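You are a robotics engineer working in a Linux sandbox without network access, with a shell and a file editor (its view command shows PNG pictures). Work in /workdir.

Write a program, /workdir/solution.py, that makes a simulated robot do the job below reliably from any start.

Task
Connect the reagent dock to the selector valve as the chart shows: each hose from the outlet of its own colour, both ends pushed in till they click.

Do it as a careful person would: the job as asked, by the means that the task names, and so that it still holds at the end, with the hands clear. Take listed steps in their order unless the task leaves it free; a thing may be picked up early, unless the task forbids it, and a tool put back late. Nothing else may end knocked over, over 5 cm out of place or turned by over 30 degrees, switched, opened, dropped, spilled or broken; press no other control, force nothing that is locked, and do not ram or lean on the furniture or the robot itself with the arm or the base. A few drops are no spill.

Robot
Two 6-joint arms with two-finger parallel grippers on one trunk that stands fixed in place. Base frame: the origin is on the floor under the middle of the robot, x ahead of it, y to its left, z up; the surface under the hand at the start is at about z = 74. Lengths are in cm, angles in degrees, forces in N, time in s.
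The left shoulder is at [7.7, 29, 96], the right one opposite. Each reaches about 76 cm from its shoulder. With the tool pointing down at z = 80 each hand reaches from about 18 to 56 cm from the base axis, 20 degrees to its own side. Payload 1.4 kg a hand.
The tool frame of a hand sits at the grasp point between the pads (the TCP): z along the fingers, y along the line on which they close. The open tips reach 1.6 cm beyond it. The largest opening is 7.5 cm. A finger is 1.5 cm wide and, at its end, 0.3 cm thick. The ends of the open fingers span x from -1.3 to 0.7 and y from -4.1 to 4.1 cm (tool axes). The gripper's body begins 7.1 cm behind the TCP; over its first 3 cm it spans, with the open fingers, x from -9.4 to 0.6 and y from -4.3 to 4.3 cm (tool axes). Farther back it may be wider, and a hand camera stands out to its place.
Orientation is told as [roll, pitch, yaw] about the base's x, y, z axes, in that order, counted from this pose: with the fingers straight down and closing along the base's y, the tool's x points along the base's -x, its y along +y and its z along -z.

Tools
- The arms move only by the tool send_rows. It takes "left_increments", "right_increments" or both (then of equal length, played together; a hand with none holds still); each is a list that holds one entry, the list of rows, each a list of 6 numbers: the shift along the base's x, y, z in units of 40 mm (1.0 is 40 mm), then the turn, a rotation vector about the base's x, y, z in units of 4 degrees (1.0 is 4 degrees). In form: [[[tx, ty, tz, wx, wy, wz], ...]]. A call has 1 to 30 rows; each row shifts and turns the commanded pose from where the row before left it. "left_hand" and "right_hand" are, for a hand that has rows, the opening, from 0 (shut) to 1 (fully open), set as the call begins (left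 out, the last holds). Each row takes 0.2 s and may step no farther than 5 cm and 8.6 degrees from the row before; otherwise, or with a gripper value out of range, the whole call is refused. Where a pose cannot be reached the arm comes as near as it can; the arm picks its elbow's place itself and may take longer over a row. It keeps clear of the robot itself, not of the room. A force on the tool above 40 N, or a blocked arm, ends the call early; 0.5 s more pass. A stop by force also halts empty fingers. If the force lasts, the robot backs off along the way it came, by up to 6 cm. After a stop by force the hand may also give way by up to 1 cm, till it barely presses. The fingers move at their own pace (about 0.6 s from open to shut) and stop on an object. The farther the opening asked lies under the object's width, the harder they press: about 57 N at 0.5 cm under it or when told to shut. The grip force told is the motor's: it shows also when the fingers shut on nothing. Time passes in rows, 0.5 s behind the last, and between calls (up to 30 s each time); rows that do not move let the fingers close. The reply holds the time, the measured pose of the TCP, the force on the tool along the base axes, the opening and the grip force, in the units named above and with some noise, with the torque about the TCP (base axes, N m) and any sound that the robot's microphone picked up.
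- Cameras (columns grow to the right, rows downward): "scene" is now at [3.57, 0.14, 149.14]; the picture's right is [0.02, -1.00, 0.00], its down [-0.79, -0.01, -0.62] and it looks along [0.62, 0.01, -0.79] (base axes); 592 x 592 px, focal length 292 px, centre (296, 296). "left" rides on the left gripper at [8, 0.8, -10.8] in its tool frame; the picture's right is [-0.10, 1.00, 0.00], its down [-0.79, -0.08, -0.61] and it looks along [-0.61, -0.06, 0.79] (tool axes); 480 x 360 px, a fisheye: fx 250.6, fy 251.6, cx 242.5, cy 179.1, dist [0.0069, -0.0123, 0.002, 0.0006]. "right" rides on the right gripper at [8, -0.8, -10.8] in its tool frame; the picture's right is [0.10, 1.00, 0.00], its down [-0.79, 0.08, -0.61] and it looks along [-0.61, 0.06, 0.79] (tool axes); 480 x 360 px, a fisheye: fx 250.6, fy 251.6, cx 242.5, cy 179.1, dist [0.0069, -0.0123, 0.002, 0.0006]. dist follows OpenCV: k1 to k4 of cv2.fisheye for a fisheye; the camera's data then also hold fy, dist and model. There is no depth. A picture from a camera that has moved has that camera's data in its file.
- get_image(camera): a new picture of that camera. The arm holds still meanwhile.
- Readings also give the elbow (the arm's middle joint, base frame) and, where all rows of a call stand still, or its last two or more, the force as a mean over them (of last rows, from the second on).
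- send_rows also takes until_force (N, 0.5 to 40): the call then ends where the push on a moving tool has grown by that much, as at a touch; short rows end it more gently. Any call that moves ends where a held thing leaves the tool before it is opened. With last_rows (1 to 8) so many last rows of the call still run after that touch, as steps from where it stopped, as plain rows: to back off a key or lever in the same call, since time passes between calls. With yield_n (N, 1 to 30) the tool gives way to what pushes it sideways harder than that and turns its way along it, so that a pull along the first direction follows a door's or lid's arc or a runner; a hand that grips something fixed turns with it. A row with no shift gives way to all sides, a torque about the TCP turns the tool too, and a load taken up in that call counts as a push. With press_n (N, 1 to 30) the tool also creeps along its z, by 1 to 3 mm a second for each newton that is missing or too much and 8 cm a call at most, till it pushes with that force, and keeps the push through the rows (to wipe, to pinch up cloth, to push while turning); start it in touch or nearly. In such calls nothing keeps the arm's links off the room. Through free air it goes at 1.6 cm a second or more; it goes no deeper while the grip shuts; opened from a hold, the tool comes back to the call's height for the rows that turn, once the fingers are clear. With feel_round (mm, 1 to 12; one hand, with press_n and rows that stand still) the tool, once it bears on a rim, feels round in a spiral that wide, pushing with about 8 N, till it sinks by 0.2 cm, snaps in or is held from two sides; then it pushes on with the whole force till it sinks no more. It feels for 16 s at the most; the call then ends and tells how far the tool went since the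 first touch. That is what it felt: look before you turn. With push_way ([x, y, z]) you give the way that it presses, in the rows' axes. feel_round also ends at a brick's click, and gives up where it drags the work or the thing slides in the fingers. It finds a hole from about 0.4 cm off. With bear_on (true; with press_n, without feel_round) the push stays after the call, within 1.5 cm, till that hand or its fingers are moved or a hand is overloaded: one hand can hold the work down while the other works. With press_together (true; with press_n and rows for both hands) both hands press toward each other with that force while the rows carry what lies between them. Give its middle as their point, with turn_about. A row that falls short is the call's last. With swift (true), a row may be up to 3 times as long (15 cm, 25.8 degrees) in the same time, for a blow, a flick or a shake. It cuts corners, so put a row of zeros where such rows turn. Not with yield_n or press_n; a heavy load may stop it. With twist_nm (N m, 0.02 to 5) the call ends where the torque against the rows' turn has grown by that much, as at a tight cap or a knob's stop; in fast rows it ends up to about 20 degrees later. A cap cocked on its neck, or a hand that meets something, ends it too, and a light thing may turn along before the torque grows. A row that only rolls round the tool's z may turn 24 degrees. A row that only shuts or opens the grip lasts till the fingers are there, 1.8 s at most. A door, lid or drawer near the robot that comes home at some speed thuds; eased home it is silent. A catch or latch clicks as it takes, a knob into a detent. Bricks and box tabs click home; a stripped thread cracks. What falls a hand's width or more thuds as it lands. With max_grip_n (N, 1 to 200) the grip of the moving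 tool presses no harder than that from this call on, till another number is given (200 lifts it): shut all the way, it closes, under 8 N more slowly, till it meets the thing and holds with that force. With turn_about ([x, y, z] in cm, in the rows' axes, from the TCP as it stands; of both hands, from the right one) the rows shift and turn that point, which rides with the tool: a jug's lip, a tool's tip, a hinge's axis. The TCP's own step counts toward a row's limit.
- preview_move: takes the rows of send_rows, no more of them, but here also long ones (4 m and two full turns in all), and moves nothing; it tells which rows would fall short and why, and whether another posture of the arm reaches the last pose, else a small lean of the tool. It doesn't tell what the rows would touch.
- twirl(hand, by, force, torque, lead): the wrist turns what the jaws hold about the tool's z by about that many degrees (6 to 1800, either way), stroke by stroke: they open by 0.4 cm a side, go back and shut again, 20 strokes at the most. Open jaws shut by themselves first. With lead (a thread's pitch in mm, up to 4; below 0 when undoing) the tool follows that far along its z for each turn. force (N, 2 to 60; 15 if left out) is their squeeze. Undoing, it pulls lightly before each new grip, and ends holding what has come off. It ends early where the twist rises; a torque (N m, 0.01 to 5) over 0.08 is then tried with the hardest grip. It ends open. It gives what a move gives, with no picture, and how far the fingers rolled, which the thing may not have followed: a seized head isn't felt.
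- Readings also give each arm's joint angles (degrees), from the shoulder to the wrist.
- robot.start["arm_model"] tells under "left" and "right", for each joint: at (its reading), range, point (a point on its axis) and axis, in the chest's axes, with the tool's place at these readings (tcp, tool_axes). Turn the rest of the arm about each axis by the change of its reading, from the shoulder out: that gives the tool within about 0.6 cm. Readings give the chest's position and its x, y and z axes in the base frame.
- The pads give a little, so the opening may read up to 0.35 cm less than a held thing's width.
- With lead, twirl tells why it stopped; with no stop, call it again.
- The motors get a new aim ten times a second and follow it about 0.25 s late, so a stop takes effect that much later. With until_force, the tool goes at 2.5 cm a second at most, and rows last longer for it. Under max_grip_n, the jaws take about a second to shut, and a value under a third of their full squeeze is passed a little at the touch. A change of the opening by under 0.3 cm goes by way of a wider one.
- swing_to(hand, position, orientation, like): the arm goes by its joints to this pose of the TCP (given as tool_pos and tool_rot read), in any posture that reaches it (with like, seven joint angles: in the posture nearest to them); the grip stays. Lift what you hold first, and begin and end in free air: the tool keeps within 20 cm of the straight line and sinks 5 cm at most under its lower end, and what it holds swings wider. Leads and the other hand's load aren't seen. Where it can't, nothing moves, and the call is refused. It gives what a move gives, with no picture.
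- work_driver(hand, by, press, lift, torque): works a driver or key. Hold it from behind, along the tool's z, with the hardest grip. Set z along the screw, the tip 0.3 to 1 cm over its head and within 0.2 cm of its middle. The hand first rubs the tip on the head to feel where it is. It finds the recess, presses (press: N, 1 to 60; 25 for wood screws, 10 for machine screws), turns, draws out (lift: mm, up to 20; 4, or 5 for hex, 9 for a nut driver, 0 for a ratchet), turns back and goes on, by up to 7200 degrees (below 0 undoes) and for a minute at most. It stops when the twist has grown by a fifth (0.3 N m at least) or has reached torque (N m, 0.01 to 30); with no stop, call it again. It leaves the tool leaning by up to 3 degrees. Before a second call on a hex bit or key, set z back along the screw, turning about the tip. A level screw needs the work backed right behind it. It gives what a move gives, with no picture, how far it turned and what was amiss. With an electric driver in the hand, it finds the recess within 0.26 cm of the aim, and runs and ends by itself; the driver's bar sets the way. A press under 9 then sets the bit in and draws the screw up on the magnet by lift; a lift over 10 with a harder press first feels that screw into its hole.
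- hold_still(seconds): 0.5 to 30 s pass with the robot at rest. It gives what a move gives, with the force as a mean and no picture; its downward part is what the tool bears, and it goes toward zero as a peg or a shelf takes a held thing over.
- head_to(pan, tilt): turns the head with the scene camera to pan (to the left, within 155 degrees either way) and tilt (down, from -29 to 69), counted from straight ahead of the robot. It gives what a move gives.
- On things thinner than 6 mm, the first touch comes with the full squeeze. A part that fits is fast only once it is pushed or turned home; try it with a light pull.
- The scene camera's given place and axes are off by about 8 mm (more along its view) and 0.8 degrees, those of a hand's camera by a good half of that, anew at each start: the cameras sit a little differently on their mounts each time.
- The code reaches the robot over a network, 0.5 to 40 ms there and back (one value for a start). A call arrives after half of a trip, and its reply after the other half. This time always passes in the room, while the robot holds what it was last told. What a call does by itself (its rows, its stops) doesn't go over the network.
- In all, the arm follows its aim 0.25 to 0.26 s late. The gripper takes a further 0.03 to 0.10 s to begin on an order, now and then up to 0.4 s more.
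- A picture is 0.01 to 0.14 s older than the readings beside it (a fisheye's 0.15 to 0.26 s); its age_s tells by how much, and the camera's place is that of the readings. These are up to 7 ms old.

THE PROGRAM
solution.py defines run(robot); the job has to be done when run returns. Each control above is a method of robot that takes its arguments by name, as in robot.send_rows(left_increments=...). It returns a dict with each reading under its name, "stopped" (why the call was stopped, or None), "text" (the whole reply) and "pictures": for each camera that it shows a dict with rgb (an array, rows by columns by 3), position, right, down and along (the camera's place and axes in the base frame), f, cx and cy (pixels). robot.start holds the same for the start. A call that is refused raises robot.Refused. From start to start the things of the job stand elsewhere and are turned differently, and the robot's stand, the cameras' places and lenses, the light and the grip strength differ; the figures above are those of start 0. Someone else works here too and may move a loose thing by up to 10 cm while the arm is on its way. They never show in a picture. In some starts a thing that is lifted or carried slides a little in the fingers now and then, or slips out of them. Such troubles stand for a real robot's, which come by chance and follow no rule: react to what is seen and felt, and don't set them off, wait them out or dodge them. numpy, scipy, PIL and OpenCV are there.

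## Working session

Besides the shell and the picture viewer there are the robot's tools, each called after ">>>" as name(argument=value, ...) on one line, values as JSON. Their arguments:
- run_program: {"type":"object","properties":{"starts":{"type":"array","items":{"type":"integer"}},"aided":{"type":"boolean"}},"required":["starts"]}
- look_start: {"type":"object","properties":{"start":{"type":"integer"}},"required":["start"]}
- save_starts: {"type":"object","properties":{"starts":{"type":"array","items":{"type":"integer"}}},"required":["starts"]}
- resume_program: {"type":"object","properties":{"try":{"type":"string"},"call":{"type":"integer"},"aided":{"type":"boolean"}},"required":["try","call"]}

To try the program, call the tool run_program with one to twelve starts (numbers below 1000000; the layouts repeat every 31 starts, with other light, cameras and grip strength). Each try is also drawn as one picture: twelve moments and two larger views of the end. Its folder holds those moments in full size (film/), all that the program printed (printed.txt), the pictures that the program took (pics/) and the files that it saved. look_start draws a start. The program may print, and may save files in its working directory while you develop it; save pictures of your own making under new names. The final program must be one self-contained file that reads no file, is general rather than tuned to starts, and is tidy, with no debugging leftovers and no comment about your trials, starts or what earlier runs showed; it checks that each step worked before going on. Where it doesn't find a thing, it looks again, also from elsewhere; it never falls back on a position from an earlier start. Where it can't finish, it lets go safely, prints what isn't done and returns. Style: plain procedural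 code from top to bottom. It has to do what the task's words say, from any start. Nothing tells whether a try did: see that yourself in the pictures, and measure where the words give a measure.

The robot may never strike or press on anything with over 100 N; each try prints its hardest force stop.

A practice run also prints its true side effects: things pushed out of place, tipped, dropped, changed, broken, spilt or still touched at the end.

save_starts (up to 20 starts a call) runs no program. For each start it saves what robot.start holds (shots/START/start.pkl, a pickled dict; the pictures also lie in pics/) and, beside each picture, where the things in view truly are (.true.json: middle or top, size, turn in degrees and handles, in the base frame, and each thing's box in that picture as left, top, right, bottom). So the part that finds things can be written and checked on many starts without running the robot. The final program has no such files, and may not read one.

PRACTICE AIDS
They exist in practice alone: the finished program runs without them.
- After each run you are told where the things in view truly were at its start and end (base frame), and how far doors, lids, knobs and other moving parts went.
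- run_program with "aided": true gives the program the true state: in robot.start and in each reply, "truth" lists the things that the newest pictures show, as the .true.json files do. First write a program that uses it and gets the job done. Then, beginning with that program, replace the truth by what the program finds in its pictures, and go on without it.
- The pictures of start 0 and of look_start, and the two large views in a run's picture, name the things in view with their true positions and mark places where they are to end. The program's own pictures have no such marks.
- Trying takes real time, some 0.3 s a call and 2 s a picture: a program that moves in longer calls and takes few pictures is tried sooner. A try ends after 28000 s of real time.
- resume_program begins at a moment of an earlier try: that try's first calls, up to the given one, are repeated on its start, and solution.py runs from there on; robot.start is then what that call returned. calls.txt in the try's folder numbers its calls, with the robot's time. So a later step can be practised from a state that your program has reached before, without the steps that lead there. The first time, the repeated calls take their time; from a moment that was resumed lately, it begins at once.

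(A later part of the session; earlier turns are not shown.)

```bash
cd /workdir; cat dev/parts/20_see.py
```

```text
# ---------------------------------------------------------------- pictures

def camera_axes(picture):
    return np.array([picture["right"], picture["down"], picture["along"]], float)


def to_pixels(picture, points):
    seen = (np.asarray(points, float) - picture["position"]) @ camera_axes(picture).T
    x, y, z = seen[..., 0], seen[..., 1], seen[..., 2]
    if picture.get("model") == "fisheye":
        off = np.maximum(np.hypot(x, y), 1e-9)
        angle = np.arctan2(off, z)
        scale = angle * np.polyval([*picture["dist"][::-1], 1.0], angle ** 2) / off
    else:
        scale = 1.0 / np.maximum(z, 1e-3)
    return np.stack([picture["cx"] + picture["f"] * scale * x,
                     picture["cy"] + picture.get("fy", picture["f"]) * scale * y], -1)


def to_rays(picture, pixels):
    flat = (np.asarray(pixels, float) - [picture["cx"], picture["cy"]]) / [picture["f"], picture.get("fy", picture["f"])]
    off = np.maximum(np.linalg.norm(flat, axis=-1, keepdims=True), 1e-9)
    angle = np.arctan(off)
    if picture.get("model") == "fisheye":
        for _ in range(6):
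            angle = off / np.polyval([*picture["dist"][::-1], 1.0], angle ** 2)
    return np.concatenate([np.sin(angle) * flat / off, np.cos(angle)], -1) @ camera_axes(picture)


def sample(image, pixels):
    return map_coordinates(image, [pixels[..., 1], pixels[..., 0]], order=1, cval=np.nan)


def photo(camera):
    """A new picture with its brightness and the share of each hose colour in every pixel."""
    picture = develop(state["robot"].get_image(camera=camera)["pictures"][camera])
    if camera in HANDS:
        picture["position"] += tool_pose(camera)[1] @ state[camera]["camera_shift"]
    return picture


def develop(raw):
    picture = dict(raw, position=np.array(raw["position"], float))
    rgb = raw["rgb"].astype(np.float32) + 4.0
    grey = rgb.mean(2)
    lit = (grey > np.percentile(grey, 35)) & (grey < 245) & (np.ptp(rgb, axis=2) < 0.3 * grey)
    rgb /= np.median(rgb[lit] / grey[lit, None], 0)
    red, green, blue = cv2.split(rgb)
    grey = rgb.mean(2)
    usual = np.median(grey[lit])
    across, along = (green - blue) / np.sqrt(3.0), (2.0 * red - green - blue) / 3.0
    hue = np.degrees(np.arctan2(cv2.GaussianBlur(across, (0, 0), 0.8), cv2.GaussianBlur(along, (0, 0), 0.8)))
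    vivid = np.hypot(across, along) / (grey + 0.08 * usual)
    picture.update(grey=grey / usual, red=red / usual, share={})
    for colour, (its_hue, tolerance, its_vividness) in COLOURS.items():
        match = np.exp(-(wrap(hue - its_hue) / tolerance) ** 4)
        picture["share"][colour] = (np.minimum(vivid / its_vividness, 1.0) * match).astype(np.float32)
    picture["coloured"] = np.max(list(picture["share"].values()), 0)
    return picture


def top_view(picture, image, low, high, height, cell):
    """An image laid out on a level plane, and the places of its cells."""
    x, y = np.meshgrid(np.arange(low[0], high[0], cell), np.arange(low[1], high[1], cell), indexing="ij")
    places = np.stack([x, y, np.full_like(x, height)], -1)
    return np.nan_to_num(sample(image, to_pixels(picture, places))).astype(np.float32), places


def stencil(reach, cell):
    return np.mgrid[-round(reach / cell):round(reach / cell) + 1, -round(reach / cell):round(reach / cell) + 1] * cell


def mean_over(view, mask):
    return cv2.filter2D(view, -1, mask.astype(np.float32) / mask.sum(), borderType=cv2.BORDER_CONSTANT)


def circle(count):
    return np.array([level(angle) for angle in np.arange(count) * 360.0 / count])


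def fit_outline(image, outline, start, spread, reaches, contrast, tolerance):
    """Fits a pose to the edges at which the image falls off across an outline.

    outline(pose) gives the outline's pixels and their outward normals.
    Returns the pose and which of the outline's points found an edge where it puts them.
    """
    pose = np.array(start, float)
    for reach in reaches:
        pixels, normals = outline(pose)
        steps = np.arange(-reach - 1.0, reach + 1.01, 0.25)
        values = sample(image, pixels[:, None] + normals[:, None] * steps[:, None])
        fall = np.nan_to_num(values[:, :-8] - values[:, 8:]) * np.isfinite(values).all(1)[:, None]
        peak, height = fall.argmax(1), fall.max(1)
        seen = (height > contrast) & (peak > 0) & (peak < fall.shape[1] - 1)
        weight = np.maximum(fall - 0.6 * height[:, None], 0) * (np.abs(np.arange(fall.shape[1]) - peak[:, None]) < 8)
        edges = pixels + normals * (weight @ steps[4:-4] / (weight.sum(1) + 1e-9))[:, None]

        def misses(trial):
            return np.r_[((outline(trial)[0] - edges) * normals).sum(1) * seen / (0.2 * reach), (trial - start) / spread]
        pose = least_squares(misses, pose, loss="cauchy", x_scale=spread, max_nfev=25).x
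    return pose, seen & (np.abs(((outline(pose)[0] - edges) * normals).sum(1)) < tolerance)


# ---------------------------------------------------------------- the dock, the valve and the chart

def ring_image(picture, name):
    """An image in which the rings round this device's ports are bright."""
    if name == "dock":
        return picture["coloured"]
    return np.minimum(picture["red"] * (1.0 - picture["coloured"]), 1.3) / 1.3


def ports_of(device):
    """The five ports, from left to right."""
    return device["middle"] + np.arange(-2, 3)[:, None] * device["pitch"] * level(device["facing"] - 90.0)


def find_device(picture, name):
    """Finds a row of five rings in the scene picture."""
    device, cell = dict(DEVICES[name], name=name), 0.2
    view, places = top_view(picture, ring_image(picture, name), (35, -55), (75, 60), TOP, cell)
    off = np.hypot(*stencil(3.0, cell)) / device["radius"]
    outside = (off > 1.25) & (off < 1.55)
    rings = mean_over(view, (off > 0.4) & (off < 0.8)) - mean_over(view, outside)
    if name == "valve":
        blue, _ = top_view(picture, picture["share"]["blue"], (35, -55), (75, 60), TOP, cell)
        hole = mean_over(view, (off > 0.4) & (off < 0.8)) - mean_over(view, off < 0.2)
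        rings = (rings + 0.5 * np.minimum(hole, 0.1)) * (mean_over(blue, outside) > 0.05)
    best = (0.0, None, None)
    for facing in np.arange(-24.0, 24.5, 1.0):
        steps = (ports_of(dict(device, middle=np.zeros(3), facing=facing))[:, :2] / cell).round().astype(int)
        each = np.array([np.roll(rings, -step, (0, 1)) for step in steps])
        score = 0.5 * (each.mean(0) + each.min(0))
        if score.max() > best[0]:
            best = (score.max(), places.reshape(-1, 3)[score.argmax()], facing)
    if best[0] < 0.12:
        return None
    return dict(device, middle=best[1], facing=best[2], score=best[0])


def outlet_colours(picture, dock):
    """Which of the dock's ports has which colour."""
    rings = to_pixels(picture, ports_of(dock)[:, None] + 0.6 * dock["radius"] * circle(12))
    match = np.array([sample(picture["share"][colour], rings).mean(1) for colour in COLOURS])
    colours, ports = linear_sum_assignment(-match)
    if match[colours, ports].min() < 0.3:
        return None
    return dict(zip(COLOURS, ports.tolist()))


def digit_shapes():
    """The digits 1 to 5, drawn in strokes."""
    strokes = [[(5, 6), (11, 2), (11, 26)],
               [(4, 8), (5, 3), (10, 2), (15, 4), (15, 10), (4, 23), (4, 26), (16, 26)],
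               [(4, 6), (6, 2), (13, 2), (15, 6), (14, 11), (9, 13), (14, 15), (16, 20), (14, 26), (6, 26), (4, 21)],
               [(13, 26), (13, 2), (11, 2), (3, 20), (17, 20)],
               [(15, 2), (5, 2), (4, 14), (10, 10), (15, 13), (16, 20), (13, 26), (6, 26), (4, 21)]]
    return [cv2.polylines(np.zeros((36, 28), np.float32), [np.array(s) + 4], False, 1.0, 4) for s in strokes]


def read_chart(picture, dock):
    """Follows each colour's arrow on the chart and reads the digit that it points at."""
    rows, columns = np.indices(picture["grey"].shape)
    behind = dock["middle"] + (dock["depth"] - dock["front"]) * level(dock["facing"])
    beyond = rows < to_pixels(picture, behind)[1] - 5
    on_paper = cv2.dilate(picture["grey"], np.ones((15, 15))) > 1.15
    discs = []
    for colour in COLOURS:
        share = picture["share"][colour] * beyond * on_paper * (np.abs(columns - to_pixels(picture, behind)[0]) < 110)
        blurred = cv2.GaussianBlur(share, (0, 0), 3.0)
        row, column = np.unravel_index(blurred.argmax(), blurred.shape)
        if blurred.max() < 0.4:
            return None
        discs.append([column, row])
    discs = np.array(discs, float)
    ends = discs[np.argsort(discs[:, 0])[[0, -1]]]
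    across = (ends[1] - ends[0]) / 4.0
    pitch = np.linalg.norm(across)
    ink = 1.0 - picture["grey"] / cv2.dilate(picture["grey"], np.ones((9, 9)))
    match = []
    for colour, disc in zip(COLOURS, discs):
        offset = np.stack([columns, rows], -1) - disc
        near = np.linalg.norm(offset, axis=-1) / pitch
        share = picture["share"][colour]
        disc = disc + np.average(offset[near < 0.45], 0, share[near < 0.45])
        arrow = (near > 0.5) & (near < 1.2) & (offset[..., 1] > 1.5 * np.abs(offset[..., 0]))
        down = unit(np.average(np.stack([columns, rows], -1)[arrow], 0, share[arrow] ** 2 + 1e-9) - disc)
        scores = []
        for height in np.arange(0.44, 0.75, 0.04):
            v, u = np.mgrid[0.85 / height * 28:2.0 / height * 28, -22:23] / 28.0
            patch = sample(ink, disc + 0.62 * u[..., None] * across + height * pitch * v[..., None] * down)
            patch = np.nan_to_num(patch).astype(np.float32)
            scores.append([cv2.matchTemplate(patch, cv2.GaussianBlur(shape, (0, 0), 1.8), cv2.TM_CCOEFF_NORMED).max()
                           for shape in digit_shapes()])
        match.append(np.max(scores, 0))
    match = np.array(match)
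    colours, digits = linear_sum_assignment(-match)
    if match[colours, digits].min() < 0.6:
        return None
    return dict(zip(COLOURS, digits.tolist()))


def ring_rows(picture, image, device, expected, scope):
    """The likeliest places in the picture for a row of five rings, as the pixels of their middles."""
    soft = np.pad(cv2.GaussianBlur(image, (0, 0), 0.8), 200)
    eye = picture["position"]
    wide, high = round(70 * scope), round(50 * scope)
    shifts = np.mgrid[-wide:wide + 1:2, -high:high + 1].reshape(2, -1).T
    rows = []
    for roll in 1.5 * np.arange(-round(4 * scope), round(4 * scope) + 1):
        for nearer in 0.8 * np.arange(-round(3 * scope), round(3 * scope) + 1):
            ports = eye + (expected - eye - nearer * unit(expected[2] - eye)) @ turn(roll * level(device["facing"])).T
            means = []
            for scale in (0.8, 1.3):
                rims = np.clip(to_pixels(picture, ports[:, None] + scale * device["radius"] * circle(12)), -99, 499)
                at = rims.round().astype(int) + 200 + shifts[:, None, None]
                means.append(soft[at[..., 1], at[..., 0]])
            score = np.minimum(means[0] - means[1], 0.4).mean((1, 2))
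            rows += [(score[i], to_pixels(picture, ports) + shifts[i]) for i in np.argsort(-score)[:300:3]]
    distinct = []
    for score, row in sorted(rows, key=lambda entry: -entry[0]):
        if len(distinct) < 5 and score > 0.08 and all(np.abs(row - other).mean() > 3.5 for other in distinct):
            distinct.append(row)
    return distinct


def locate_ports(picture, device, expected, tilt, scope):
    """Where a hand's camera sees the five ports and how it sees the device tilted; None if it is unsure."""
    image, eye = ring_image(picture, device["name"]), picture["position"]
    centres, outward = np.repeat(expected, 36, 0), np.tile(circle(36), (5, 1)) @ tilt.T
    rim, onward = centres + device["radius"] * outward, np.cross(tilt @ UP, outward)
    spread = np.array([1.5, 1.5, 1.5, 4.0, 4.0, 4.0, 0.5]) * max(scope, 0.4)

    def placed(pose, points):
        return eye + (points - eye) @ turn(pose[3:6]).T + pose[:3]

    def outline(pose):
        pixels = to_pixels(picture, placed(pose, rim))
        normals = unit(to_pixels(picture, placed(pose, rim + 0.01 * onward)) - pixels)[:, ::-1] * [-1.0, 1.0]
        return pixels + pose[6] * normals, normals

    best, best_score = None, 0.42
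    state.pop('fit', 0)  # DBG
    for row in ring_rows(picture, image, device, expected, scope):
        rough = least_squares(lambda pose: np.r_[(to_pixels(picture, placed(pose, expected)) - row).ravel() / 1.5,
                                                 pose / spread], np.zeros(7)).x
        pose, agree = fit_outline(image, outline, rough, spread, (5.0, 3.0, 2.0, 2.0), 0.08, 0.5)
        each = agree.reshape(5, -1).mean(1)
        score = each.mean() - 0.03 * np.sum((pose / spread) ** 2)
        if score > best_score and (each > 0.3).sum() >= (5 if scope > 0.5 else 3):
            best, best_score = (placed(pose, expected), turn(pose[3:6]) @ tilt), score
            state['fit'] = (score, each, pose, outline(pose)[0], agree)  # DBG
        if best_score > 0.8:
            break
    return best


# ---------------------------------------------------------------- the couplings

def without_devices(picture, colour, margin):
    """A colour's share in the picture, with the devices' tops and the blue valve's sides blanked."""
    share = picture["share"][colour].copy()
    for name, device in state["devices"].items():
        ahead, across = level(device["facing"]), level(device["facing"] - 90.0)
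        corners = [device["middle"] * [1, 1, 0] + a * ahead + b * across + z * UP
                   for a in np.linspace(-margin, device["depth"] + margin, 5) - device["front"]
                   for b in np.linspace(-1.0, 1.0, 5) * (device["width"] / 2 + margin)
                   for z in (TABLE if (name, colour) == ("valve", "blue") else TABLE + 2.0, TOP + margin)]
        cv2.fillConvexPoly(share, cv2.convexHull(to_pixels(picture, corners).round().astype(np.int32)), 0.0)
    return share


def trail_heading(view, offsets, heading):
    """A coupling's heading, refined by the line that it forms with the first of its hose."""
    for width in (1.5, 1.1):
        along, across = offsets @ level(heading), offsets @ level(heading + 90.0)
        near = (along > -4.0) & (along < 1.3) & (np.abs(across) < width)
        heading += np.degrees(np.arctan(np.polyfit(along[near], across[near], 1, w=view[near] + 1e-6)[0]))
    return wrap(heading)


def find_couplings(picture, share, low, high, height=TABLE + RADIUS, cell=0.2):
    """The two likeliest lying couplings in an image of their colour's share: middle and heading of each."""
    view, places = top_view(picture, share, low, high, height, cell)
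    grey, _ = top_view(picture, picture["grey"] * (1.0 - picture["coloured"]), low, high, height, cell)
    x, y = stencil(2.6, cell)
    headings = np.arange(0.0, 180.0, 7.5)
    scores = []
    for heading in headings:
        cos, sin, _ = level(heading)
        along, across = np.abs(x * cos + y * sin), np.abs(y * cos - x * sin)
        scores.append(mean_over(view, (along < 1.4) & (across < 0.6))
                      - 0.6 * mean_over(view, (along < 1.4) & (across > 0.9) & (across < 1.4))
                      - 0.4 * mean_over(view, (along > 1.7) & (along < 2.2) & (across < 0.7)))
    score, turned = np.max(scores, 0), np.argmax(scores, 0)
    found = []
    while len(found) < 2 and score.max() > 0.42:
        cell_at = np.unravel_index(score.argmax(), score.shape)
        middle, heading = places[cell_at], headings[turned[cell_at]]
        along, across = (places - middle) @ level(heading), np.abs((places - middle) @ level(heading + 90.0))
        hose = (np.abs(along) > 2.2) & (np.abs(along) < 5.0) & (across < 0.35 * np.abs(along) - 0.3)
        collar = (np.abs(np.abs(along) - 1.85) < 0.25) & (across < 0.4)
        backward = ((view * np.sign(along))[hose].sum() * cell ** 2 + (grey * np.sign(along))[collar].mean()
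                    + 0.3 * unit((places - middle)[view > 0.2].mean(0)) @ level(heading))
        heading = trail_heading(view, places - middle, heading + 180.0 * (backward > 0))
        found.append(dict(middle=middle, heading=heading))
        score[(np.abs(along) < 3.0) & (across < 1.2)] = 0.0
    return found


def fit_coupling(picture, colour, middle, heading):
    """Refines a lying coupling's place from the outline of its coloured body. None if that does not fit."""
    eye = picture["position"]

    def outline(pose):
        centre, axis = middle + pose[:3], level(heading + pose[3])
        side = unit(np.cross(axis, eye - centre))
        top = np.cross(side, axis)
        steps = np.linspace(-1.0, 1.1, 9)[:, None]
        points = [centre + steps * axis + sign * SEEN_RADIUS * side for sign in (-1.0, 1.0)]
        outward = [-side] * len(steps) + [side] * len(steps)
        for sign, radius, spans in ((1.0, SEEN_RADIUS, (0.44, 0.48, 0.52)), (-1.0, 0.55, (0.1, 0.25, 0.4))):
            end, spans = centre + sign * SEEN_BODY / 2 * axis, np.r_[spans, np.negative(spans)][:, None]
            points.append(end + spans * side - np.sign(sign * axis @ (eye - end)) * np.sqrt(radius ** 2 - spans ** 2) * top)
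            outward += [sign * axis] * len(spans)
        pixels = to_pixels(picture, np.vstack(points))
        return pixels, unit(to_pixels(picture, np.vstack(points) + 0.01 * np.array(outward)) - pixels)

    pose, agree = fit_outline(picture["share"][colour], outline, np.zeros(4), np.array([1.0, 1.0, 1.0, 10.0]),
                              (6.0, 4.0, 2.5), 0.12, 1.2)
    state['fit'] = (0, agree.mean(), pose, outline(pose)[0], agree)  # DBG
    if agree.mean() < 0.5:
        return None
    # A coupling in the shade looks thinner and so farther off, but it cannot lie under the table.
    ray = middle + pose[:3] - eye
    height = np.clip(eye[2] + ray[2], TABLE + RADIUS - 0.4, TABLE + RADIUS + 1.9)
    return dict(middle=eye + ray * (height - eye[2]) / ray[2], heading=wrap(heading + pose[3]))


def trace(view):
    """The smooth line from side to side of a top view that holds the most colour: its row and colour in each column."""
    steps, total, came = np.arange(-4, 5), view[:, 0], []
    for column in view.T[1:]:
        options = np.array([np.roll(total, step) - 0.03 * step ** 2 for step in steps])
        total = options.max(0) + column
        came.append(steps[options.argmax(0)])
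    rows = [total.argmax()]
    for step in came[::-1]:
        rows.append((rows[-1] - step[rows[-1]]) % len(total))
    return np.array(rows[::-1]), view[rows[::-1], np.arange(len(rows))]


def crossings(picture):
    """For each crossing of two hoses on the table, the colour that lies on top and the one beneath."""
    row = min(device["middle"][0] for device in state["devices"].values())
    lines = {colour: trace(top_view(picture, without_devices(picture, colour, 1.0), (row - 30.0, -40.0),
                                    (row, 56.0), TABLE + 0.5, 0.15)[0]) for colour in COLOURS}
    found = []
    for upper, lower in permutations(COLOURS, 2):
        apart = lines[upper][0] - lines[lower][0]
        for (close,) in find_objects(label(np.abs(apart) <= 4)[0]):
            before, after = slice(close.start - 12, close.start), slice(close.stop, close.stop + 12)
            if before.start >= 0 and after.stop <= len(apart) and apart[close.start - 1] * apart[close.stop] < 0:
                usual = min(np.median(lines[colour][1][part]) for colour in (upper, lower) for part in (before, after))
                lead = np.average(lines[upper][1][close] - lines[lower][1][close], weights=0.3 ** np.abs(apart[close]))
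                if usual > 0.15 and lead > 0.3 * usual:
                    found.append((upper, lower))
    return found


def fingertip_ray(picture, darkness, point):
    """The ray to the end of the finger that should end near this point."""
    column, row = to_pixels(picture, point).round().astype(int)
    window = cv2.resize(darkness[row - 30:row + 36, column - 30:column + 31], None, fx=4, fy=4)
    finger = (window > 0.5 * np.percentile(window, 98)).astype(np.uint8)
    count, labels, sizes, _ = cv2.connectedComponentsWithStats(cv2.morphologyEx(finger, cv2.MORPH_OPEN, np.ones((7, 7))))
    if count < 2:
        return None
    rows, columns = np.nonzero(labels == 1 + sizes[1:, cv2.CC_STAT_AREA].argmax())
    end = np.array([columns[rows < rows.min() + 10].mean(), rows.min()])
    return to_rays(picture, (end + 0.5) / 4.0 - 0.5 + [column - 30, row - 30]) if rows.min() > 0 else None


def camera_shift(hand, background):
    """How far the hand's camera sits off its told place, from where it sees the open fingers' ends."""
    picture = photo(hand)
    darkness = np.clip(1.0 - picture["grey"] / background["grey"], 0.0, 1.0)
    place, axes = tool_pose(hand)
    ends = [place + axes @ (FINGERTIP + [0.0, side * (gap(hand) / 2 + 0.27), 0.0]) for side in (-1, 1)]
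    rays = [fingertip_ray(picture, darkness, end) for end in ends]
    if any(ray is None for ray in rays):
        return None
    crossing = [np.eye(3) - np.outer(ray, ray) for ray in rays]
    eye = np.linalg.solve(sum(crossing), sum(c @ end for c, end in zip(crossing, ends)))
    shift = axes.T @ (eye - picture["position"])
    miss = max(np.linalg.norm(c @ (end - eye)) for c, end in zip(crossing, ends))
    dbg('  tips miss', miss)  # DBG
    return shift if np.linalg.norm(shift) < 2.5 and miss < 0.13 else None
```

```bash
cd /workdir; cat dev/parts/30_plan.py
```

```text
# ---------------------------------------------------------------- planning

def grip_pose(coupling, grip):
    """The tool's pose for pinching a lying coupling, and the way in which the tool leaves it."""
    heading, tilt = coupling["heading"] + 180.0 * grip["flip"], grip["tilt"]
    leaning = turn(grip["lean"] * level(heading))
    below = 1.6 * np.cos(np.radians(tilt)) + (0.35 if tilt > 0 else -0.7) * np.sin(np.radians(tilt)) - RADIUS
    place = (coupling["middle"] - NECK * (grip.get("tight") == "neck") * level(coupling["heading"])
             - (0.17 + 0.016 * tilt) * level(heading) + below * leaning @ UP)
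    return place, leaning @ tool_axes(0, tilt, heading - 180.0), leaning @ UP


def plug_pose(port, yaw, nose, tilt=np.eye(3), pitch=GRIP_TILT - 90.0):
    """The tool's pose that has the held coupling upright with its nose (tool axes) at this place."""
    axes = turn(np.degrees(np.cross(UP, tilt @ UP))) @ tool_axes(0, pitch, yaw)
    return port - axes @ nose, axes


def gripper_outline():
    """Points on the half-open gripper and its camera, in tool axes."""
    fingers = [(x, side * (1.6 + 2.35 * part), 1.6 - 8.7 * part) for side in (-1, 1)
               for part in np.linspace(0, 1, 8) for x in (0.7, 0.2 - 4.4 * part, -0.35 - 8.7 * part)]
    body = [(x, y, z) for x in np.linspace(0.6, -9.4, 5) for y in np.linspace(-4.5, 4.5, 4) for z in (-7.1, -10.1)]
    camera = [(8.0 + x, y, -10.8 + z) for x in (-2, 4) for y in (-3, 3) for z in (-4, 2)]
    return np.array(fingers + body + camera)


def faces_of(device, points):
    """How far points lie outside a device's front, back, left and right, and these faces' outward headings."""
    ahead = (points - device["middle"]) @ level(device["facing"]) + device["front"]
    left = (points - device["middle"]) @ level(device["facing"] + 90.0)
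    outside = [-ahead, ahead - device["depth"], left - device["width"] / 2, -left - device["width"] / 2]
    return np.array(outside), device["facing"] + np.array([180.0, 0.0, 90.0, -90.0])


def room(place, axes):
    """How far the gripper in this pose keeps from the dock, the valve and the couplings that stand in them."""
    points = place + gripper_outline() @ axes.T
    gaps = []
    for name, device in state["devices"].items():
        gaps.append(np.maximum(faces_of(device, points)[0].max(0), points[:, 2] - TOP - 0.6).min())
        for colour, port in device["port"].items():
            if name not in state["open"][colour]:
                beside = np.linalg.norm((points - ports_of(device)[port])[:, :2], axis=1) - 1.5
                gaps.append(np.maximum(beside, points[:, 2] - TOP - 5.5).min())
    return min(gaps)


def nearest_face(coupling):
    """How far a coupling lies from the nearest device, and the heading that leads off that device."""
    outside, headings = min((faces_of(device, coupling["middle"]) for device in state["devices"].values()),
                            key=lambda faces: faces[0].max())
    return outside.max(), headings[outside.argmax()]


def ease(hand, place, axes):
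    """How far, in this pose, the joints keep from their limits and the elbow from being nearly straight."""
    q, miss = inverse(hand, place, axes)
    low, high = state[hand]["range"].T
    return min(*(q - low), *(high - q), q[2] - 12.0) if miss < 0.05 else 0.0


def grip_cost(coupling, grip):
    """What speaks against taking the coupling with this grip; infinite if it cannot be done."""
    place, axes, out = grip_pose(coupling, grip)
    distance, away = nearest_face(dict(middle=place))
    give = max(3.1 - distance, 0.0) * level(away) * ("tight" in grip)
    if room(place + give, axes) < 0.8 + 0.7 * coupling.get("bumps", 0):
        return np.inf
    least = np.inf
    for rise in (0.0, 6.0):
        least = min(least, ease(grip["hand"], place + rise * out, axes))
        if least < 4.0:
            return np.inf
    failures = sum(all(tried.get(key) == grip.get(key) for key in ("hand", "tilt", "flip", "tight"))
                   and abs(tried["lean"] - grip["lean"]) < 9.0 for tried in coupling.get("tried", []))
    return grip["cost"] + max(10.0 - least, 0.0) / 2.0 + 4.0 * failures


def best_grips(coupling, grips, count):
    """So many of these grips as suit the coupling best, each with its whole cost."""
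    best = []
    for grip in sorted(grips, key=lambda grip: grip["cost"]):
        if len(best) >= count and grip["cost"] >= best[count - 1]["cost"]:
            break
        best = sorted(best + [dict(grip, cost=grip_cost(coupling, grip))], key=lambda grip: grip["cost"])
    return [grip for grip in best[:count] if grip["cost"] < np.inf]


def plug_yaw(hand, name, colour):
    """The way that this hand can face while it plugs this port, or None if it cannot reach it."""
    device = state["devices"][name]
    known = device.setdefault("yaws", {})
    if (hand, colour) not in known:
        port, nose = ports_of(device)[device["port"][colour]], np.array([3.6, 0.0, 2.7])
        yaws = device["facing"] - SIDE[hand] * np.array([0.0, 8.0, 16.0, 24.0, 32.0])
        known[hand, colour] = next((yaw for yaw in yaws if all(
            ease(hand, *plug_pose(port + ahead * level(yaw) + rise * UP, yaw, nose)) > 4.0
            for ahead, rise in ((2.0, -2.5), (-6.0, 7.0)))), None)
    return known[hand, colour]


def plugging_grip(coupling, name):
    """The best grip from which this coupling can go straight into the device, or None."""
    grips = []
    for hand in HANDS:
        yaw = plug_yaw(hand, name, coupling["colour"])
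        if yaw is not None:
            askew = abs(yaw - state["devices"][name]["facing"])
            grips += [dict(hand=hand, tilt=GRIP_TILT, flip=False, lean=lean, cost=abs(lean) / 8.0 + askew / 12.0)
                      for lean in (0.0, -8.0, 8.0, -15.0, 15.0, -21.0, 21.0)]
    return next(iter(best_grips(coupling, grips, 1)), None)


def crowding(coupling, picture):
    """How much of the other hoses lies where the fingers would come down."""
    along, across = np.mgrid[-2.4:2.5:0.3, -1.8:1.9:0.3]
    places = (coupling["middle"] + along[..., None] * level(coupling["heading"])
              + across[..., None] * level(coupling["heading"] + 90.0))
    others = sum(sample(picture["share"][colour], to_pixels(picture, places))
                 for colour in COLOURS if colour != coupling["colour"])
    return float(np.nan_to_num(others).clip(0.1).mean() - 0.1)


def free_spots(coupling, picture):
    """Places on the table to which a coupling can be drawn, the best first."""
    dock, valve = state["devices"]["dock"], state["devices"]["valve"]
    row = min(dock["middle"][0], valve["middle"][0])
    trail = coupling["middle"] - 15.0 * level(coupling["heading"])
    anchors = [ports_of(device)[device["port"][coupling["colour"]]] for name, device in state["devices"].items()
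               if name not in state["open"][coupling["colour"]]]
    # A coupling that has been sliding back is drawn farther each time.
    spots, far = [], min(1.5 * state["tries"][coupling["colour"]], 10.0)
    for x in np.arange(row - 22.0, row - 7.5, 1.0):
        for y in np.arange(valve["middle"][1] - 22.0, dock["middle"][1] + 22.0, 2.0):
            middle = np.array([x, y, TABLE + RADIUS])
            way = np.linalg.norm(middle - coupling["middle"])
            if way > 2.5 and all(np.linalg.norm(middle - port) < HOSE_REACH for port in anchors):
                slack = max(0.0, 15.0 - np.linalg.norm(middle - trail)) + 1.5 * max(0.0, far - way)
                for bend in (0.0, -18.0, 18.0):
                    spot = dict(colour=coupling["colour"], middle=middle, heading=heading_of(middle - trail) + bend)
                    spot["cost"] = (way + 2.0 * slack + 200.0 * crowding(spot, picture) + abs(bend) / 12.0
                                    + abs(wrap(spot["heading"] - coupling["heading"])) / 8.0)
                    spots.append(spot)
    return sorted(spots, key=lambda spot: spot["cost"])


def good_spots(coupling, name, picture):
    """The free spots from which a coupling can be taken for plugging, even if it comes to lie a little off."""
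    for spot in free_spots(coupling, picture)[:400]:
        strays = (plugging_grip(dict(spot, middle=spot["middle"] + [1.0, side, 0.0], heading=spot["heading"] + 6.0 * side), name)
                  for side in (-1.5, 1.5))
        if all(grip and grip["cost"] < 4.5 for grip in strays):
            yield spot


def plan_shift(coupling, name, picture):
    """A grip for a coupling that lies badly, and a spot for it from which it can be taken for plugging."""
    grips = [dict(hand=hand, tilt=tilt, flip=flip, lean=lean, cost=abs(lean) / 12.0 + abs(tilt) / 20.0)
             for lean in (0.0, -10.0, 10.0, -20.0, 20.0) for tilt in (0.0, 12.0, GRIP_TILT, -12.0, -22.0)
             for flip in (False, True) for hand in HANDS]
    # In a tight grip, one finger slides down a device's face to get behind the coupling or its hose.
    grips += [dict(grip, lean=more * grip["lean"], cost=grip["cost"] + extra, tight=part)
              for grip in grips if abs(grip["lean"]) == 20.0 and abs(grip["tilt"]) < 15.0
              for part, more, extra in (("body", 1.3, 2.0), ("body", 1.0, 3.0), ("neck", 1.3, 4.0), ("neck", 1.0, 5.0))]
    grips = best_grips(coupling, grips, 4)
    for spot in good_spots(coupling, name, picture) if grips else []:
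        for grip in grips:
            if grip_cost(spot, grip) < np.inf:
                return grip, spot
    return None


def runs_under_dock(coupling):
    """How far behind the dock's front the hose of a coupling at its left side goes in under it; 0 for any other."""
    front, _, beside, _ = faces_of(state["devices"]["dock"], coupling["middle"])[0]
    return max(-front - 0.17 * beside, 0.0) if 0.0 < beside < 12.0 else 0.0


def after_drag(coupling, port):
    """Where a hose's free end will lie once the other end is in this port."""
    away = (coupling["middle"] - port) * [1, 1, 0]
    drag = np.linalg.norm(away) - HOSE_REACH + 1.0
    if drag < 2.0:
        return coupling, 0.0
    return dict(coupling, middle=coupling["middle"] - drag * unit(away), heading=heading_of(away)), drag


def loose_couplings(picture):
    """The couplings that lie on the table, by colour, from left to right."""
    row = min(device["middle"][0] for device in state["devices"].values())
    loose = {}
    for colour, ends in state["open"].items():
        if ends:
            share = without_devices(picture, colour, 2.0 if picture.get("model") == "fisheye" else 0.15)
            found = find_couplings(picture, share, (row - 34.0, -55.0), (row + 20.0, 68.0), cell=0.25)[:len(ends)]
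            for end in found:
                end["colour"] = colour
                for note in state["notes"]:
                    if note["colour"] == colour and np.linalg.norm(note["middle"] - end["middle"]) < 1.2:
                        end.update(note)
            loose[colour] = sorted(found, key=lambda end: -end["middle"][1])
    return loose


def next_steps(picture):
    """What could be done next, the best first: a loose coupling and the device that it is to go into.

    A hose that has been begun comes first, then those that no other lies on, and of these the farthest.
    """
    steps = []
    for colour, ends in loose_couplings(picture).items():
        names = state["open"][colour]
        covering = sum(state["crossings"].count((other, colour)) > state["crossings"].count((colour, other))
                       for other in COLOURS if state["open"][other])
        if len(ends) < len(names):
            between = np.mean([device["middle"][1] for device in state["devices"].values()])
            names = ["dock" if end["middle"][1] > between else "valve" for end in ends]
        for i, (end, name) in enumerate(zip(ends, names)):
            grip = plugging_grip(end, name)
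            cost = min(grip["cost"], 5.0) if grip else 5.0
            if len(ends) == 2:
                device = state["devices"][name]
                other, drag = after_drag(ends[1 - i], ports_of(device)[device["port"][colour]])
                other_grip = plugging_grip(other, names[1 - i])
                cost += 0.4 * drag + (min(other_grip["cost"], 5.0) if other_grip else 5.0)
            rank = 30.0 * covering - 200.0 * (len(state["open"][colour]) == 1) - np.mean([end["middle"][0] for end in ends])
            steps.append(dict(coupling=end, name=name, grip=grip, order=(len(end.get("tried", [])) // 4, rank, cost)))
    return sorted((step for step in steps if state["tries"][step["coupling"]["colour"]] < TRIES),
                  key=lambda step: step["order"])
```

```bash
cd /workdir; sed -n 1,300p dev/parts/40_act.py
```

```text
# ---------------------------------------------------------------- taking and laying down

def holds(hand):
    return 0.9 < gap(hand) < 1.5


def look_for(picture, coupling, reach):
    """Finds a lying coupling in a hand's picture, within so far of where it is expected. None if it is not there."""
    middle = coupling["middle"]
    found = find_couplings(picture, picture["share"][coupling["colour"]], middle - reach - 5.0, middle + reach + 5.0,
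                           middle[2], 0.15)
    for near in sorted(found, key=lambda near: np.linalg.norm(near["middle"] - middle)):
        if np.linalg.norm(near["middle"] - middle) < reach:
            if reach < 2.0 and abs(wrap(near["heading"] - coupling["heading"])) > 90.0:
                near["heading"] += 180.0
            fitted = fit_coupling(picture, coupling["colour"], near["middle"], near["heading"])
            dbg('  look', fitted and (fitted['middle'], round(fitted['heading'])), 'agree', state['fit'][1], 'true', truth(coupling['colour'] + ' coupling', middle))  # DBG
            if fitted and (reach > 2.0 or abs(wrap(fitted["heading"] - coupling["heading"])) < 25.0):
                return dict(coupling, **fitted)
    return None


def finger_room(picture, coupling, side):
    """How far from the coupling's axis a finger may come down on this side without taking in a neighbour."""
    along, across = np.mgrid[-1.6:1.5:0.2, 0.9:2.25:0.1]
    places = (coupling["middle"] - 0.4 * UP + along[..., None] * level(coupling["heading"])
              + side * across[..., None] * level(coupling["heading"] + 90.0))
    others = sum(sample(picture["share"][colour], to_pixels(picture, places))
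                 for colour in COLOURS if colour != coupling["colour"])
    taken = across[0][(others > 0.5).sum(0) > 1]
    return float(np.clip(taken.min() - 0.55, 1.0, 1.6)) if len(taken) else 1.6


def sight_coupling(coupling, grip):
    """Looks at a lying coupling from a little above and behind, where the fingers do not hide it."""
    hand = grip["hand"]
    place, axes, out = grip_pose(coupling, grip)
    back = -unit(axes[:, 0] * [1, 1, 0])
    view = place + 7.0 * out + grip["tilt"] / 9.0 * back
    if np.linalg.norm(tool_pose(hand)[0] - view) > 15.0:
        sweep_to(hand, view + (CLEAR - view[2]) * UP, axes, **{hand + "_hand": 0.45})
    for further in (0.0, 2.5):
        go(hand, view + further * (out + back), axes, rest=3)
        picture = photo(hand)
        seen = look_for(picture, coupling, 5.0)
        if seen:
            return seen, picture
    raise Trouble("the %s coupling is not where it was" % coupling["colour"])


def take(coupling, grip):
    """Pinches a lying coupling. Returns the coupling as it lies in the shut fingers."""
    hand, colour = grip["hand"], coupling["colour"]
    seen, picture = sight_coupling(coupling, grip)
    if abs(wrap(seen["heading"] - coupling["heading"])) > 12.0:
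        coupling = dict(coupling, heading=seen["heading"])
        state["notes"][-1]["heading"] = seen["heading"]
        if grip_cost(coupling, grip) == np.inf:
            raise Trouble("the %s coupling does not lie as it seemed to" % colour)
        if abs(wrap(seen["heading"] - heading_of(tool_pose(hand)[1][:, 0]) - 180.0 * grip["flip"])) > 35.0:
            go(hand, tool_pose(hand)[0] + (CLEAR - tool_pose(hand)[0][2]) * UP, tool_pose(hand)[1], rest=0)
            sweep_to(hand, tool_pose(hand)[0], grip_pose(coupling, grip)[1])
            seen, picture = sight_coupling(coupling, grip)
    for attempt in range(3):
        rooms = [finger_room(picture, seen, side) for side in (1.0, -1.0)]
        aside = (rooms[0] - rooms[1]) / 2.0 * level(seen["heading"] + 90.0)
        dbg('  rooms', rooms)  # DBG
        place, axes, out = grip_pose(seen, grip)
        go(hand, place + aside + 4.0 * out, axes, rest=0, **{hand + "_hand": sum(rooms) / 7.5})
        settle(hand, place + aside + 2.3 * out, axes, 0.35)
        seen = look_for(photo(hand), seen, 1.9) or seen
        place, axes, out = grip_pose(seen, grip)
        place = place + aside + (0.9 * np.tan(np.radians(abs(grip["lean"]))) - 0.15) * out
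        if np.linalg.norm(np.cross(place - tool_pose(hand)[0], out)) > min(rooms) - RADIUS - 0.1:
            settle(hand, place + 1.9 * out, axes, 0.25)
        touch_down(hand, place, axes, out)
        play({hand: []}, 2)
        there = look_for(photo(hand), seen, 1.9)
        off = grip_pose(there or seen, grip)[0] + aside - tool_pose(hand)[0]
        height, along, across = -off @ out, abs(off @ level(seen["heading"])), abs(off @ axes[:, 1])
        dbg('  off', height, along, across, bool(there))  # DBG
        if (height < 0.75 + 0.03 * abs(grip["lean"]) + 0.3 * attempt and across < 0.8
                and along < (0.45 if grip["tilt"] == GRIP_TILT else 0.8) and (there or attempt)):
            break
        go(hand, tool_pose(hand)[0] + 3.0 * out, axes, rest=0)
        if height > 2.0 or attempt == 2:
            state["notes"][-1]["bumps"] = coupling.get("bumps", 0) + (height > 2.0)
            raise Trouble("the fingers do not get down round the %s coupling" % colour)
        seen, picture = sight_coupling(there or seen, grip)
    play({hand: []}, 5, **{hand + "_hand": 0.0})
    seen = look_for(photo(hand), dict(there or seen, middle=(there or seen)["middle"] + aside), 1.9) if holds(hand) else None
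    dbg('  gap', gap(hand))  # DBG
    if not seen:
        raise Trouble("the fingers did not get the %s coupling" % colour)
    return seen


def take_at_face(coupling, grip):
    """Pinches a coupling that lies against a device, or the hose right behind it."""
    hand, away = grip["hand"], level(nearest_face(coupling)[1])
    seen, _ = sight_coupling(coupling, grip)
    place, axes, out = grip_pose(seen, grip)
    opening = 2.0 if grip["tight"] == "body" else 1.5
    go(hand, place + 4.5 * out + 0.7 * away, axes, step=1.0, rest=0, **{hand + "_hand": opening / 7.5})
    settle(hand, place + 2.8 * out + 0.5 * away, axes, 0.35, 0.8)
    seen = look_for(photo(hand), seen, 1.9) or seen
    place, axes, out = grip_pose(seen, grip)
    place = place + 0.3 * away
    settle(hand, place + 2.6 * UP, axes, 0.25, 0.5)
    dbg('  over', tool_pose(hand)[0] - place, state['reading'][hand + '_force']); photo(hand)  # DBG
    go(hand, place - 1.0 * UP, axes, step=0.4, free=False)
    dbg('  at', tool_pose(hand)[0] - place, state['reading'][hand + '_force'], truth(coupling['colour'] + ' coupling', place)); photo(hand)  # DBG
    play({hand: []}, 5, **{hand + "_hand": 0.0})
    dbg('  gap', gap(hand), tool_pose(hand)[0] - place)  # DBG
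    seen = look_for(photo(hand), seen, 1.9) or seen
    if gap(hand) < 0.1:
        go(hand, tool_pose(hand)[0] + 3.0 * out + away, axes, step=1.5)
        raise Trouble("the fingers did not get behind the %s coupling" % coupling["colour"])
    return seen


def lay_down(hand, grip, spot, hold):
    """Lays the held coupling, whose middle is at hold (tool axes), on the table and lets go."""
    _, axes, out = grip_pose(spot, grip)
    place = spot["middle"] - axes @ hold
    go(hand, place + 2.5 * UP, axes, step=2.5, rest=0)
    touch_down(hand, place, axes, UP)
    play({hand: []}, 3, **{hand + "_hand": 0.36})
    go(hand, tool_pose(hand)[0] + 4.0 * out, axes, step=2.0, rest=0)


def shift(coupling, grip, spot):
    """Draws a coupling that lies badly to a better spot."""
    hand = grip["hand"]
    seen = take_at_face(coupling, grip) if "tight" in grip else take(coupling, grip)
    place, axes = tool_pose(hand)
    go(hand, place + 2.5 * grip_pose(seen, grip)[2], axes, step=1.5, rest=0)
    spot = dict(spot, middle=spot["middle"] + seen["middle"] - coupling["middle"])
    lay_down(hand, grip, spot, axes.T @ (seen["middle"] - place))


# ---------------------------------------------------------------- a hose under the dock

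def pinch_cartridge(hand, dock):
    """Pinches the sides of the dock's leftmost cartridge, which stands a little proud of its top."""
    ports, tilt = ports_of(dock), np.eye(3)
    ahead, axes = level(dock["facing"]), tool_axes(0, -32.0, dock["facing"])
    sweep_to(hand, ports[2] + 12.0 * UP, axes, **{hand + "_hand": (CARTRIDGE + 0.75) / 7.5})
    for back in (0.0, 3.0, -2.0):
        go(hand, ports[2] + 10.0 * UP - back * ahead, axes, rest=3)
        seen = locate_ports(photo(hand), dock, ports, tilt, 1.0)
        if seen:
            break
    else:
        raise Trouble("the ports of the dock cannot be made out")
    ports, tilt = seen
    settle(hand, ports[1] + 3.0 * ahead + 5.0 * UP, axes)
    seen = locate_ports(photo(hand), dock, ports, tilt, 0.5)
    dbg('  cartridge', ports[0], seen and seen[0][0])  # DBG
    ports, tilt = seen or (ports, tilt)
    left, up = unit(ports[0] - ports[4]), tilt @ UP
    ahead = np.cross(left, up)
    place, axes = ports[0] + 5.0 * ahead + 2.2 * up + 1.1 * left, np.array([ahead, left, up]).T @ tool_axes(0, -32.0, 0)
    # The inner finger touches the cartridge's top, then hops across it till it sinks into the gap beside it.
    settle(hand, place + 2.0 * up, axes)
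    touch_down(hand, place, axes, up)
    top = tool_pose(hand)[0] @ up
    for _ in range(10):
        place = place + (top - place @ up) * up - 0.25 * left
        go(hand, tool_pose(hand)[0] + 0.7 * up, axes, rest=0)
        settle(hand, place + 0.4 * up, axes, 0.12)
        go(hand, place - 1.0 * up, axes, step=0.4, free=False)
        dbg('    hop', tool_pose(hand)[0] - place, (place - ports[0]) @ left, state['reading'][hand + '_force'])  # DBG
        if tool_pose(hand)[0] @ up < top - 0.3:
            go(hand, place - 1.6 * up, axes, free=False)
            dbg('    deep', tool_pose(hand)[0] - place)  # DBG
            play({hand: []}, 5, **{hand + "_hand": 0.0})
            break
    dbg('  gap', gap(hand)); photo(hand)  # DBG
    if abs(gap(hand) - CARTRIDGE) > 0.4:
        raise Trouble("the fingers did not get the dock's cartridge")


def swing_dock(hand, way, lag):
    """Tips the dock's left end up and sets it down so much farther back, which takes its foot over a hose."""
    dock = state["devices"]["dock"]
    pinch_cartridge(hand, dock)
    ahead, arm_length = level(dock["facing"]), 22.6
    start, start_axes = tool_pose(hand)
    pivot = start - arm_length * level(dock["facing"] + 90.0)
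    q, force, rise, swing, play_taken, lifted = posture(hand), 0.0, 0.0, 0.0, 0.0, False
    for _ in range(30):
        moved = tool_pose(hand)[0] - start
        play_taken = moved[2] if force <= 15.0 and not lifted else play_taken
        height = moved[2] - play_taken
        dbg('    swing', force, rise, swing, moved, state['reading'][hand + '_force'], gap(hand), [(t['centre'], t['yaw'], t['tilt']) for t in state['robot'].truth if 'dock' in t['name']])  # DBG
        if moved @ ahead > way or gap(hand) < CARTRIDGE - 0.5 or force > 26.0:
            break
        if not lifted and height > 0.75:
            # Once the arm swings, the joints' friction no longer holds it down.
            lifted, force, rise = True, force + (rise - 1.8) / 0.35 - 6.0, 1.8
        if lifted:
            force, swing = force + 2.2 * np.clip(1.3 - height, -1.5, 0.5), swing + 1.5 * (height > 0.7)
        else:
            force, rise = force + (5.0 if force < 15.0 else 0.8), rise + 0.25
        spin = turn(-swing * UP)
        tipped = turn(np.degrees(max(rise - 0.9, 0.0) / arm_length) * ahead)
        before, q = q, nearest(hand, pivot + spin @ (start - pivot) + rise * UP, spin @ tipped @ start_axes, q)
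        aim = with_lead(hand, before, [q])[0]
        if not lifted:
            aim[1] = q[1] + 0.6 * state[hand]["band"][0, 1]
        aim += push_lead(hand, q, force * UP, FINGERTIP)
        # A tool that stays turned too far from its aim counts as blocked, so the wrist's lead is cut short.
        aim[3] += max(np.linalg.norm(turn_vector(forward(hand, aim)[1] @ tool_pose(hand)[1].T)) - lag, 0.0)
        play({hand: [aim]})
    place, axes = tool_pose(hand)
    down = nearest(hand, np.r_[place[:2], start[2]], axes, q)
    aim = state[hand]["aim"]
    play({hand: [aim + part * (down - aim) for part in np.linspace(0.1, 1.0, 10)]}, 2)
    dbg('    set down', tool_pose(hand)[0] - start, state['reading'][hand + '_force'], gap(hand), [(t['centre'], t['yaw'], t['tilt']) for t in state['robot'].truth if 'dock' in t['name']])  # DBG
    play({hand: []}, 3, **{hand + "_hand": (CARTRIDGE + 1.0) / 7.5})
    go(hand, tool_pose(hand)[0] + 5.0 * UP, axes, step=2.5, rest=0)


def free_trapped_hose():
    """A hose that lies behind the dock's front left foot cannot reach its ports till the foot has been moved."""
    ends = [end for ends in loose_couplings(photo("scene")).values() for end in ends]
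    trapped = max(ends, key=runs_under_dock, default=None)
    dbg('UNDER', trapped and runs_under_dock(trapped))  # DBG
    if not trapped or runs_under_dock(trapped) < 1.6:
        return
    first = ports_of(state["devices"]["dock"])[0]
    way = whole_way = np.clip(runs_under_dock(trapped) + 0.6, 4.0, 4.6)
    for lag in (18.0, 17.0, 16.0, 17.5):
        try:
            swing_dock("left", way, lag)
        except Trouble as trouble:
            print("Trying again:", trouble)
            dbg('TROUBLE', trouble)  # DBG
            play({"left": [posture("left")]}, 3, left_hand=0.75)
        park("left")
        follow_devices(photo("scene"))
        way = whole_way - np.linalg.norm(ports_of(state["devices"]["dock"])[0] - first)
        if way < 1.1:
            return
    print("The %s hose stays caught under the dock, and is left alone." % trapped["colour"])
    state["tries"][trapped["colour"]] = TRIES


# ---------------------------------------------------------------- plugging

def nose_place(hand, nose):
    place, axes = tool_pose(hand)
    return place + axes @ nose


def carried_over(ports, tilt, way):
    """Where a hand will see the ports after its camera has gone this way: it sits a little askew of its readings."""
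    return ports + way - tilt @ way


def sight_port(hand, device, index, yaw, nose):
    """Brings the nose just over a port, looking ever closer. Returns the port and the tilt as the hand has them."""
    ports, tilt = ports_of(device) + device.setdefault("bias", {}).get(hand, 0.0), np.eye(3)
    sweep_to(hand, *plug_pose(ports[index] - 8.0 * level(yaw) + 8.0 * UP, yaw, nose, tilt, GRIP_TILT - 82.0))
    for back, rise, dip in ((5.5, 6.0, 8.0), (6.5, 8.0, 14.0), (4.0, 6.5, 18.0)):
        go(hand, *plug_pose(ports[index] - back * level(yaw) + rise * UP, yaw, nose, tilt, GRIP_TILT - 90.0 + dip), rest=3)
        picture = photo(hand)
        seen = locate_ports(picture, device, ports, tilt, 1.0)
        dbg('  wide', seen and (seen[0][index], turn_vector(seen[1])), state.get('fit', [0, 0])[:2])  # DBG
        if seen:
            break
    else:
        raise Trouble("the ports of the %s cannot be made out" % device["name"])
    ports, tilt = seen
    device["bias"][hand] = ports[index] - ports_of(device)[index]
    for back, rise, scope in ((2.5, 3.5, 0.35), (0.7, 1.7, 0.15)):
        settle(hand, *plug_pose(ports[index] - back * level(yaw) + rise * UP, yaw, nose, tilt), 0.15 * back + 0.1)
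        eye, picture = picture["position"], photo(hand)
        ports = carried_over(ports, tilt, picture["position"] - eye)
        seen = locate_ports(picture, device, ports, tilt, scope)
        dbg('  near', seen and (seen[0][index], turn_vector(seen[1])), state.get('fit', [0, 0])[:2], 'nose', nose_place(hand, nose), 'true', truth(state['colour'] + ' coupling', ports[index]))  # DBG
        ports, tilt = seen or (ports, tilt)
    return carried_over(ports[index], tilt, ports[index] - nose_place(hand, nose)), tilt


def feel_for_hole(hand, port, yaw, nose, tilt, reach):
    """Slides the nose forward over the place of a port under a light push. Returns the port once it has dropped in."""
    ahead, side = level(yaw), level(yaw + 90.0)
    start = port - reach * ahead
    q, lead, top = posture(hand), np.zeros(2), -np.inf
    for step, along in enumerate(np.minimum(np.r_[0.0, np.arange(0.0, 2.0 * reach + 0.6, 0.2)], 2.0 * reach + 0.1)):
        place = start + (along + lead[0]) * ahead + lead[1] * side - 0.1 * UP
        wanted, _ = inverse(hand, *plug_pose(place, yaw, nose, tilt), q)
        aim, push = with_lead(hand, q, [wanted])[0], push_lead(hand, wanted, -4.0 * UP, nose)
        play({hand: [aim + push] if step else [aim + 0.3 * push, aim + 0.65 * push, aim + push]}, 1)
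        q, off = wanted, nose_place(hand, nose) - start
        lead = np.clip(lead + 0.6 * np.array([along - off @ ahead, -off @ side]), [-0.3, -0.8], [1.5, 0.8])
```

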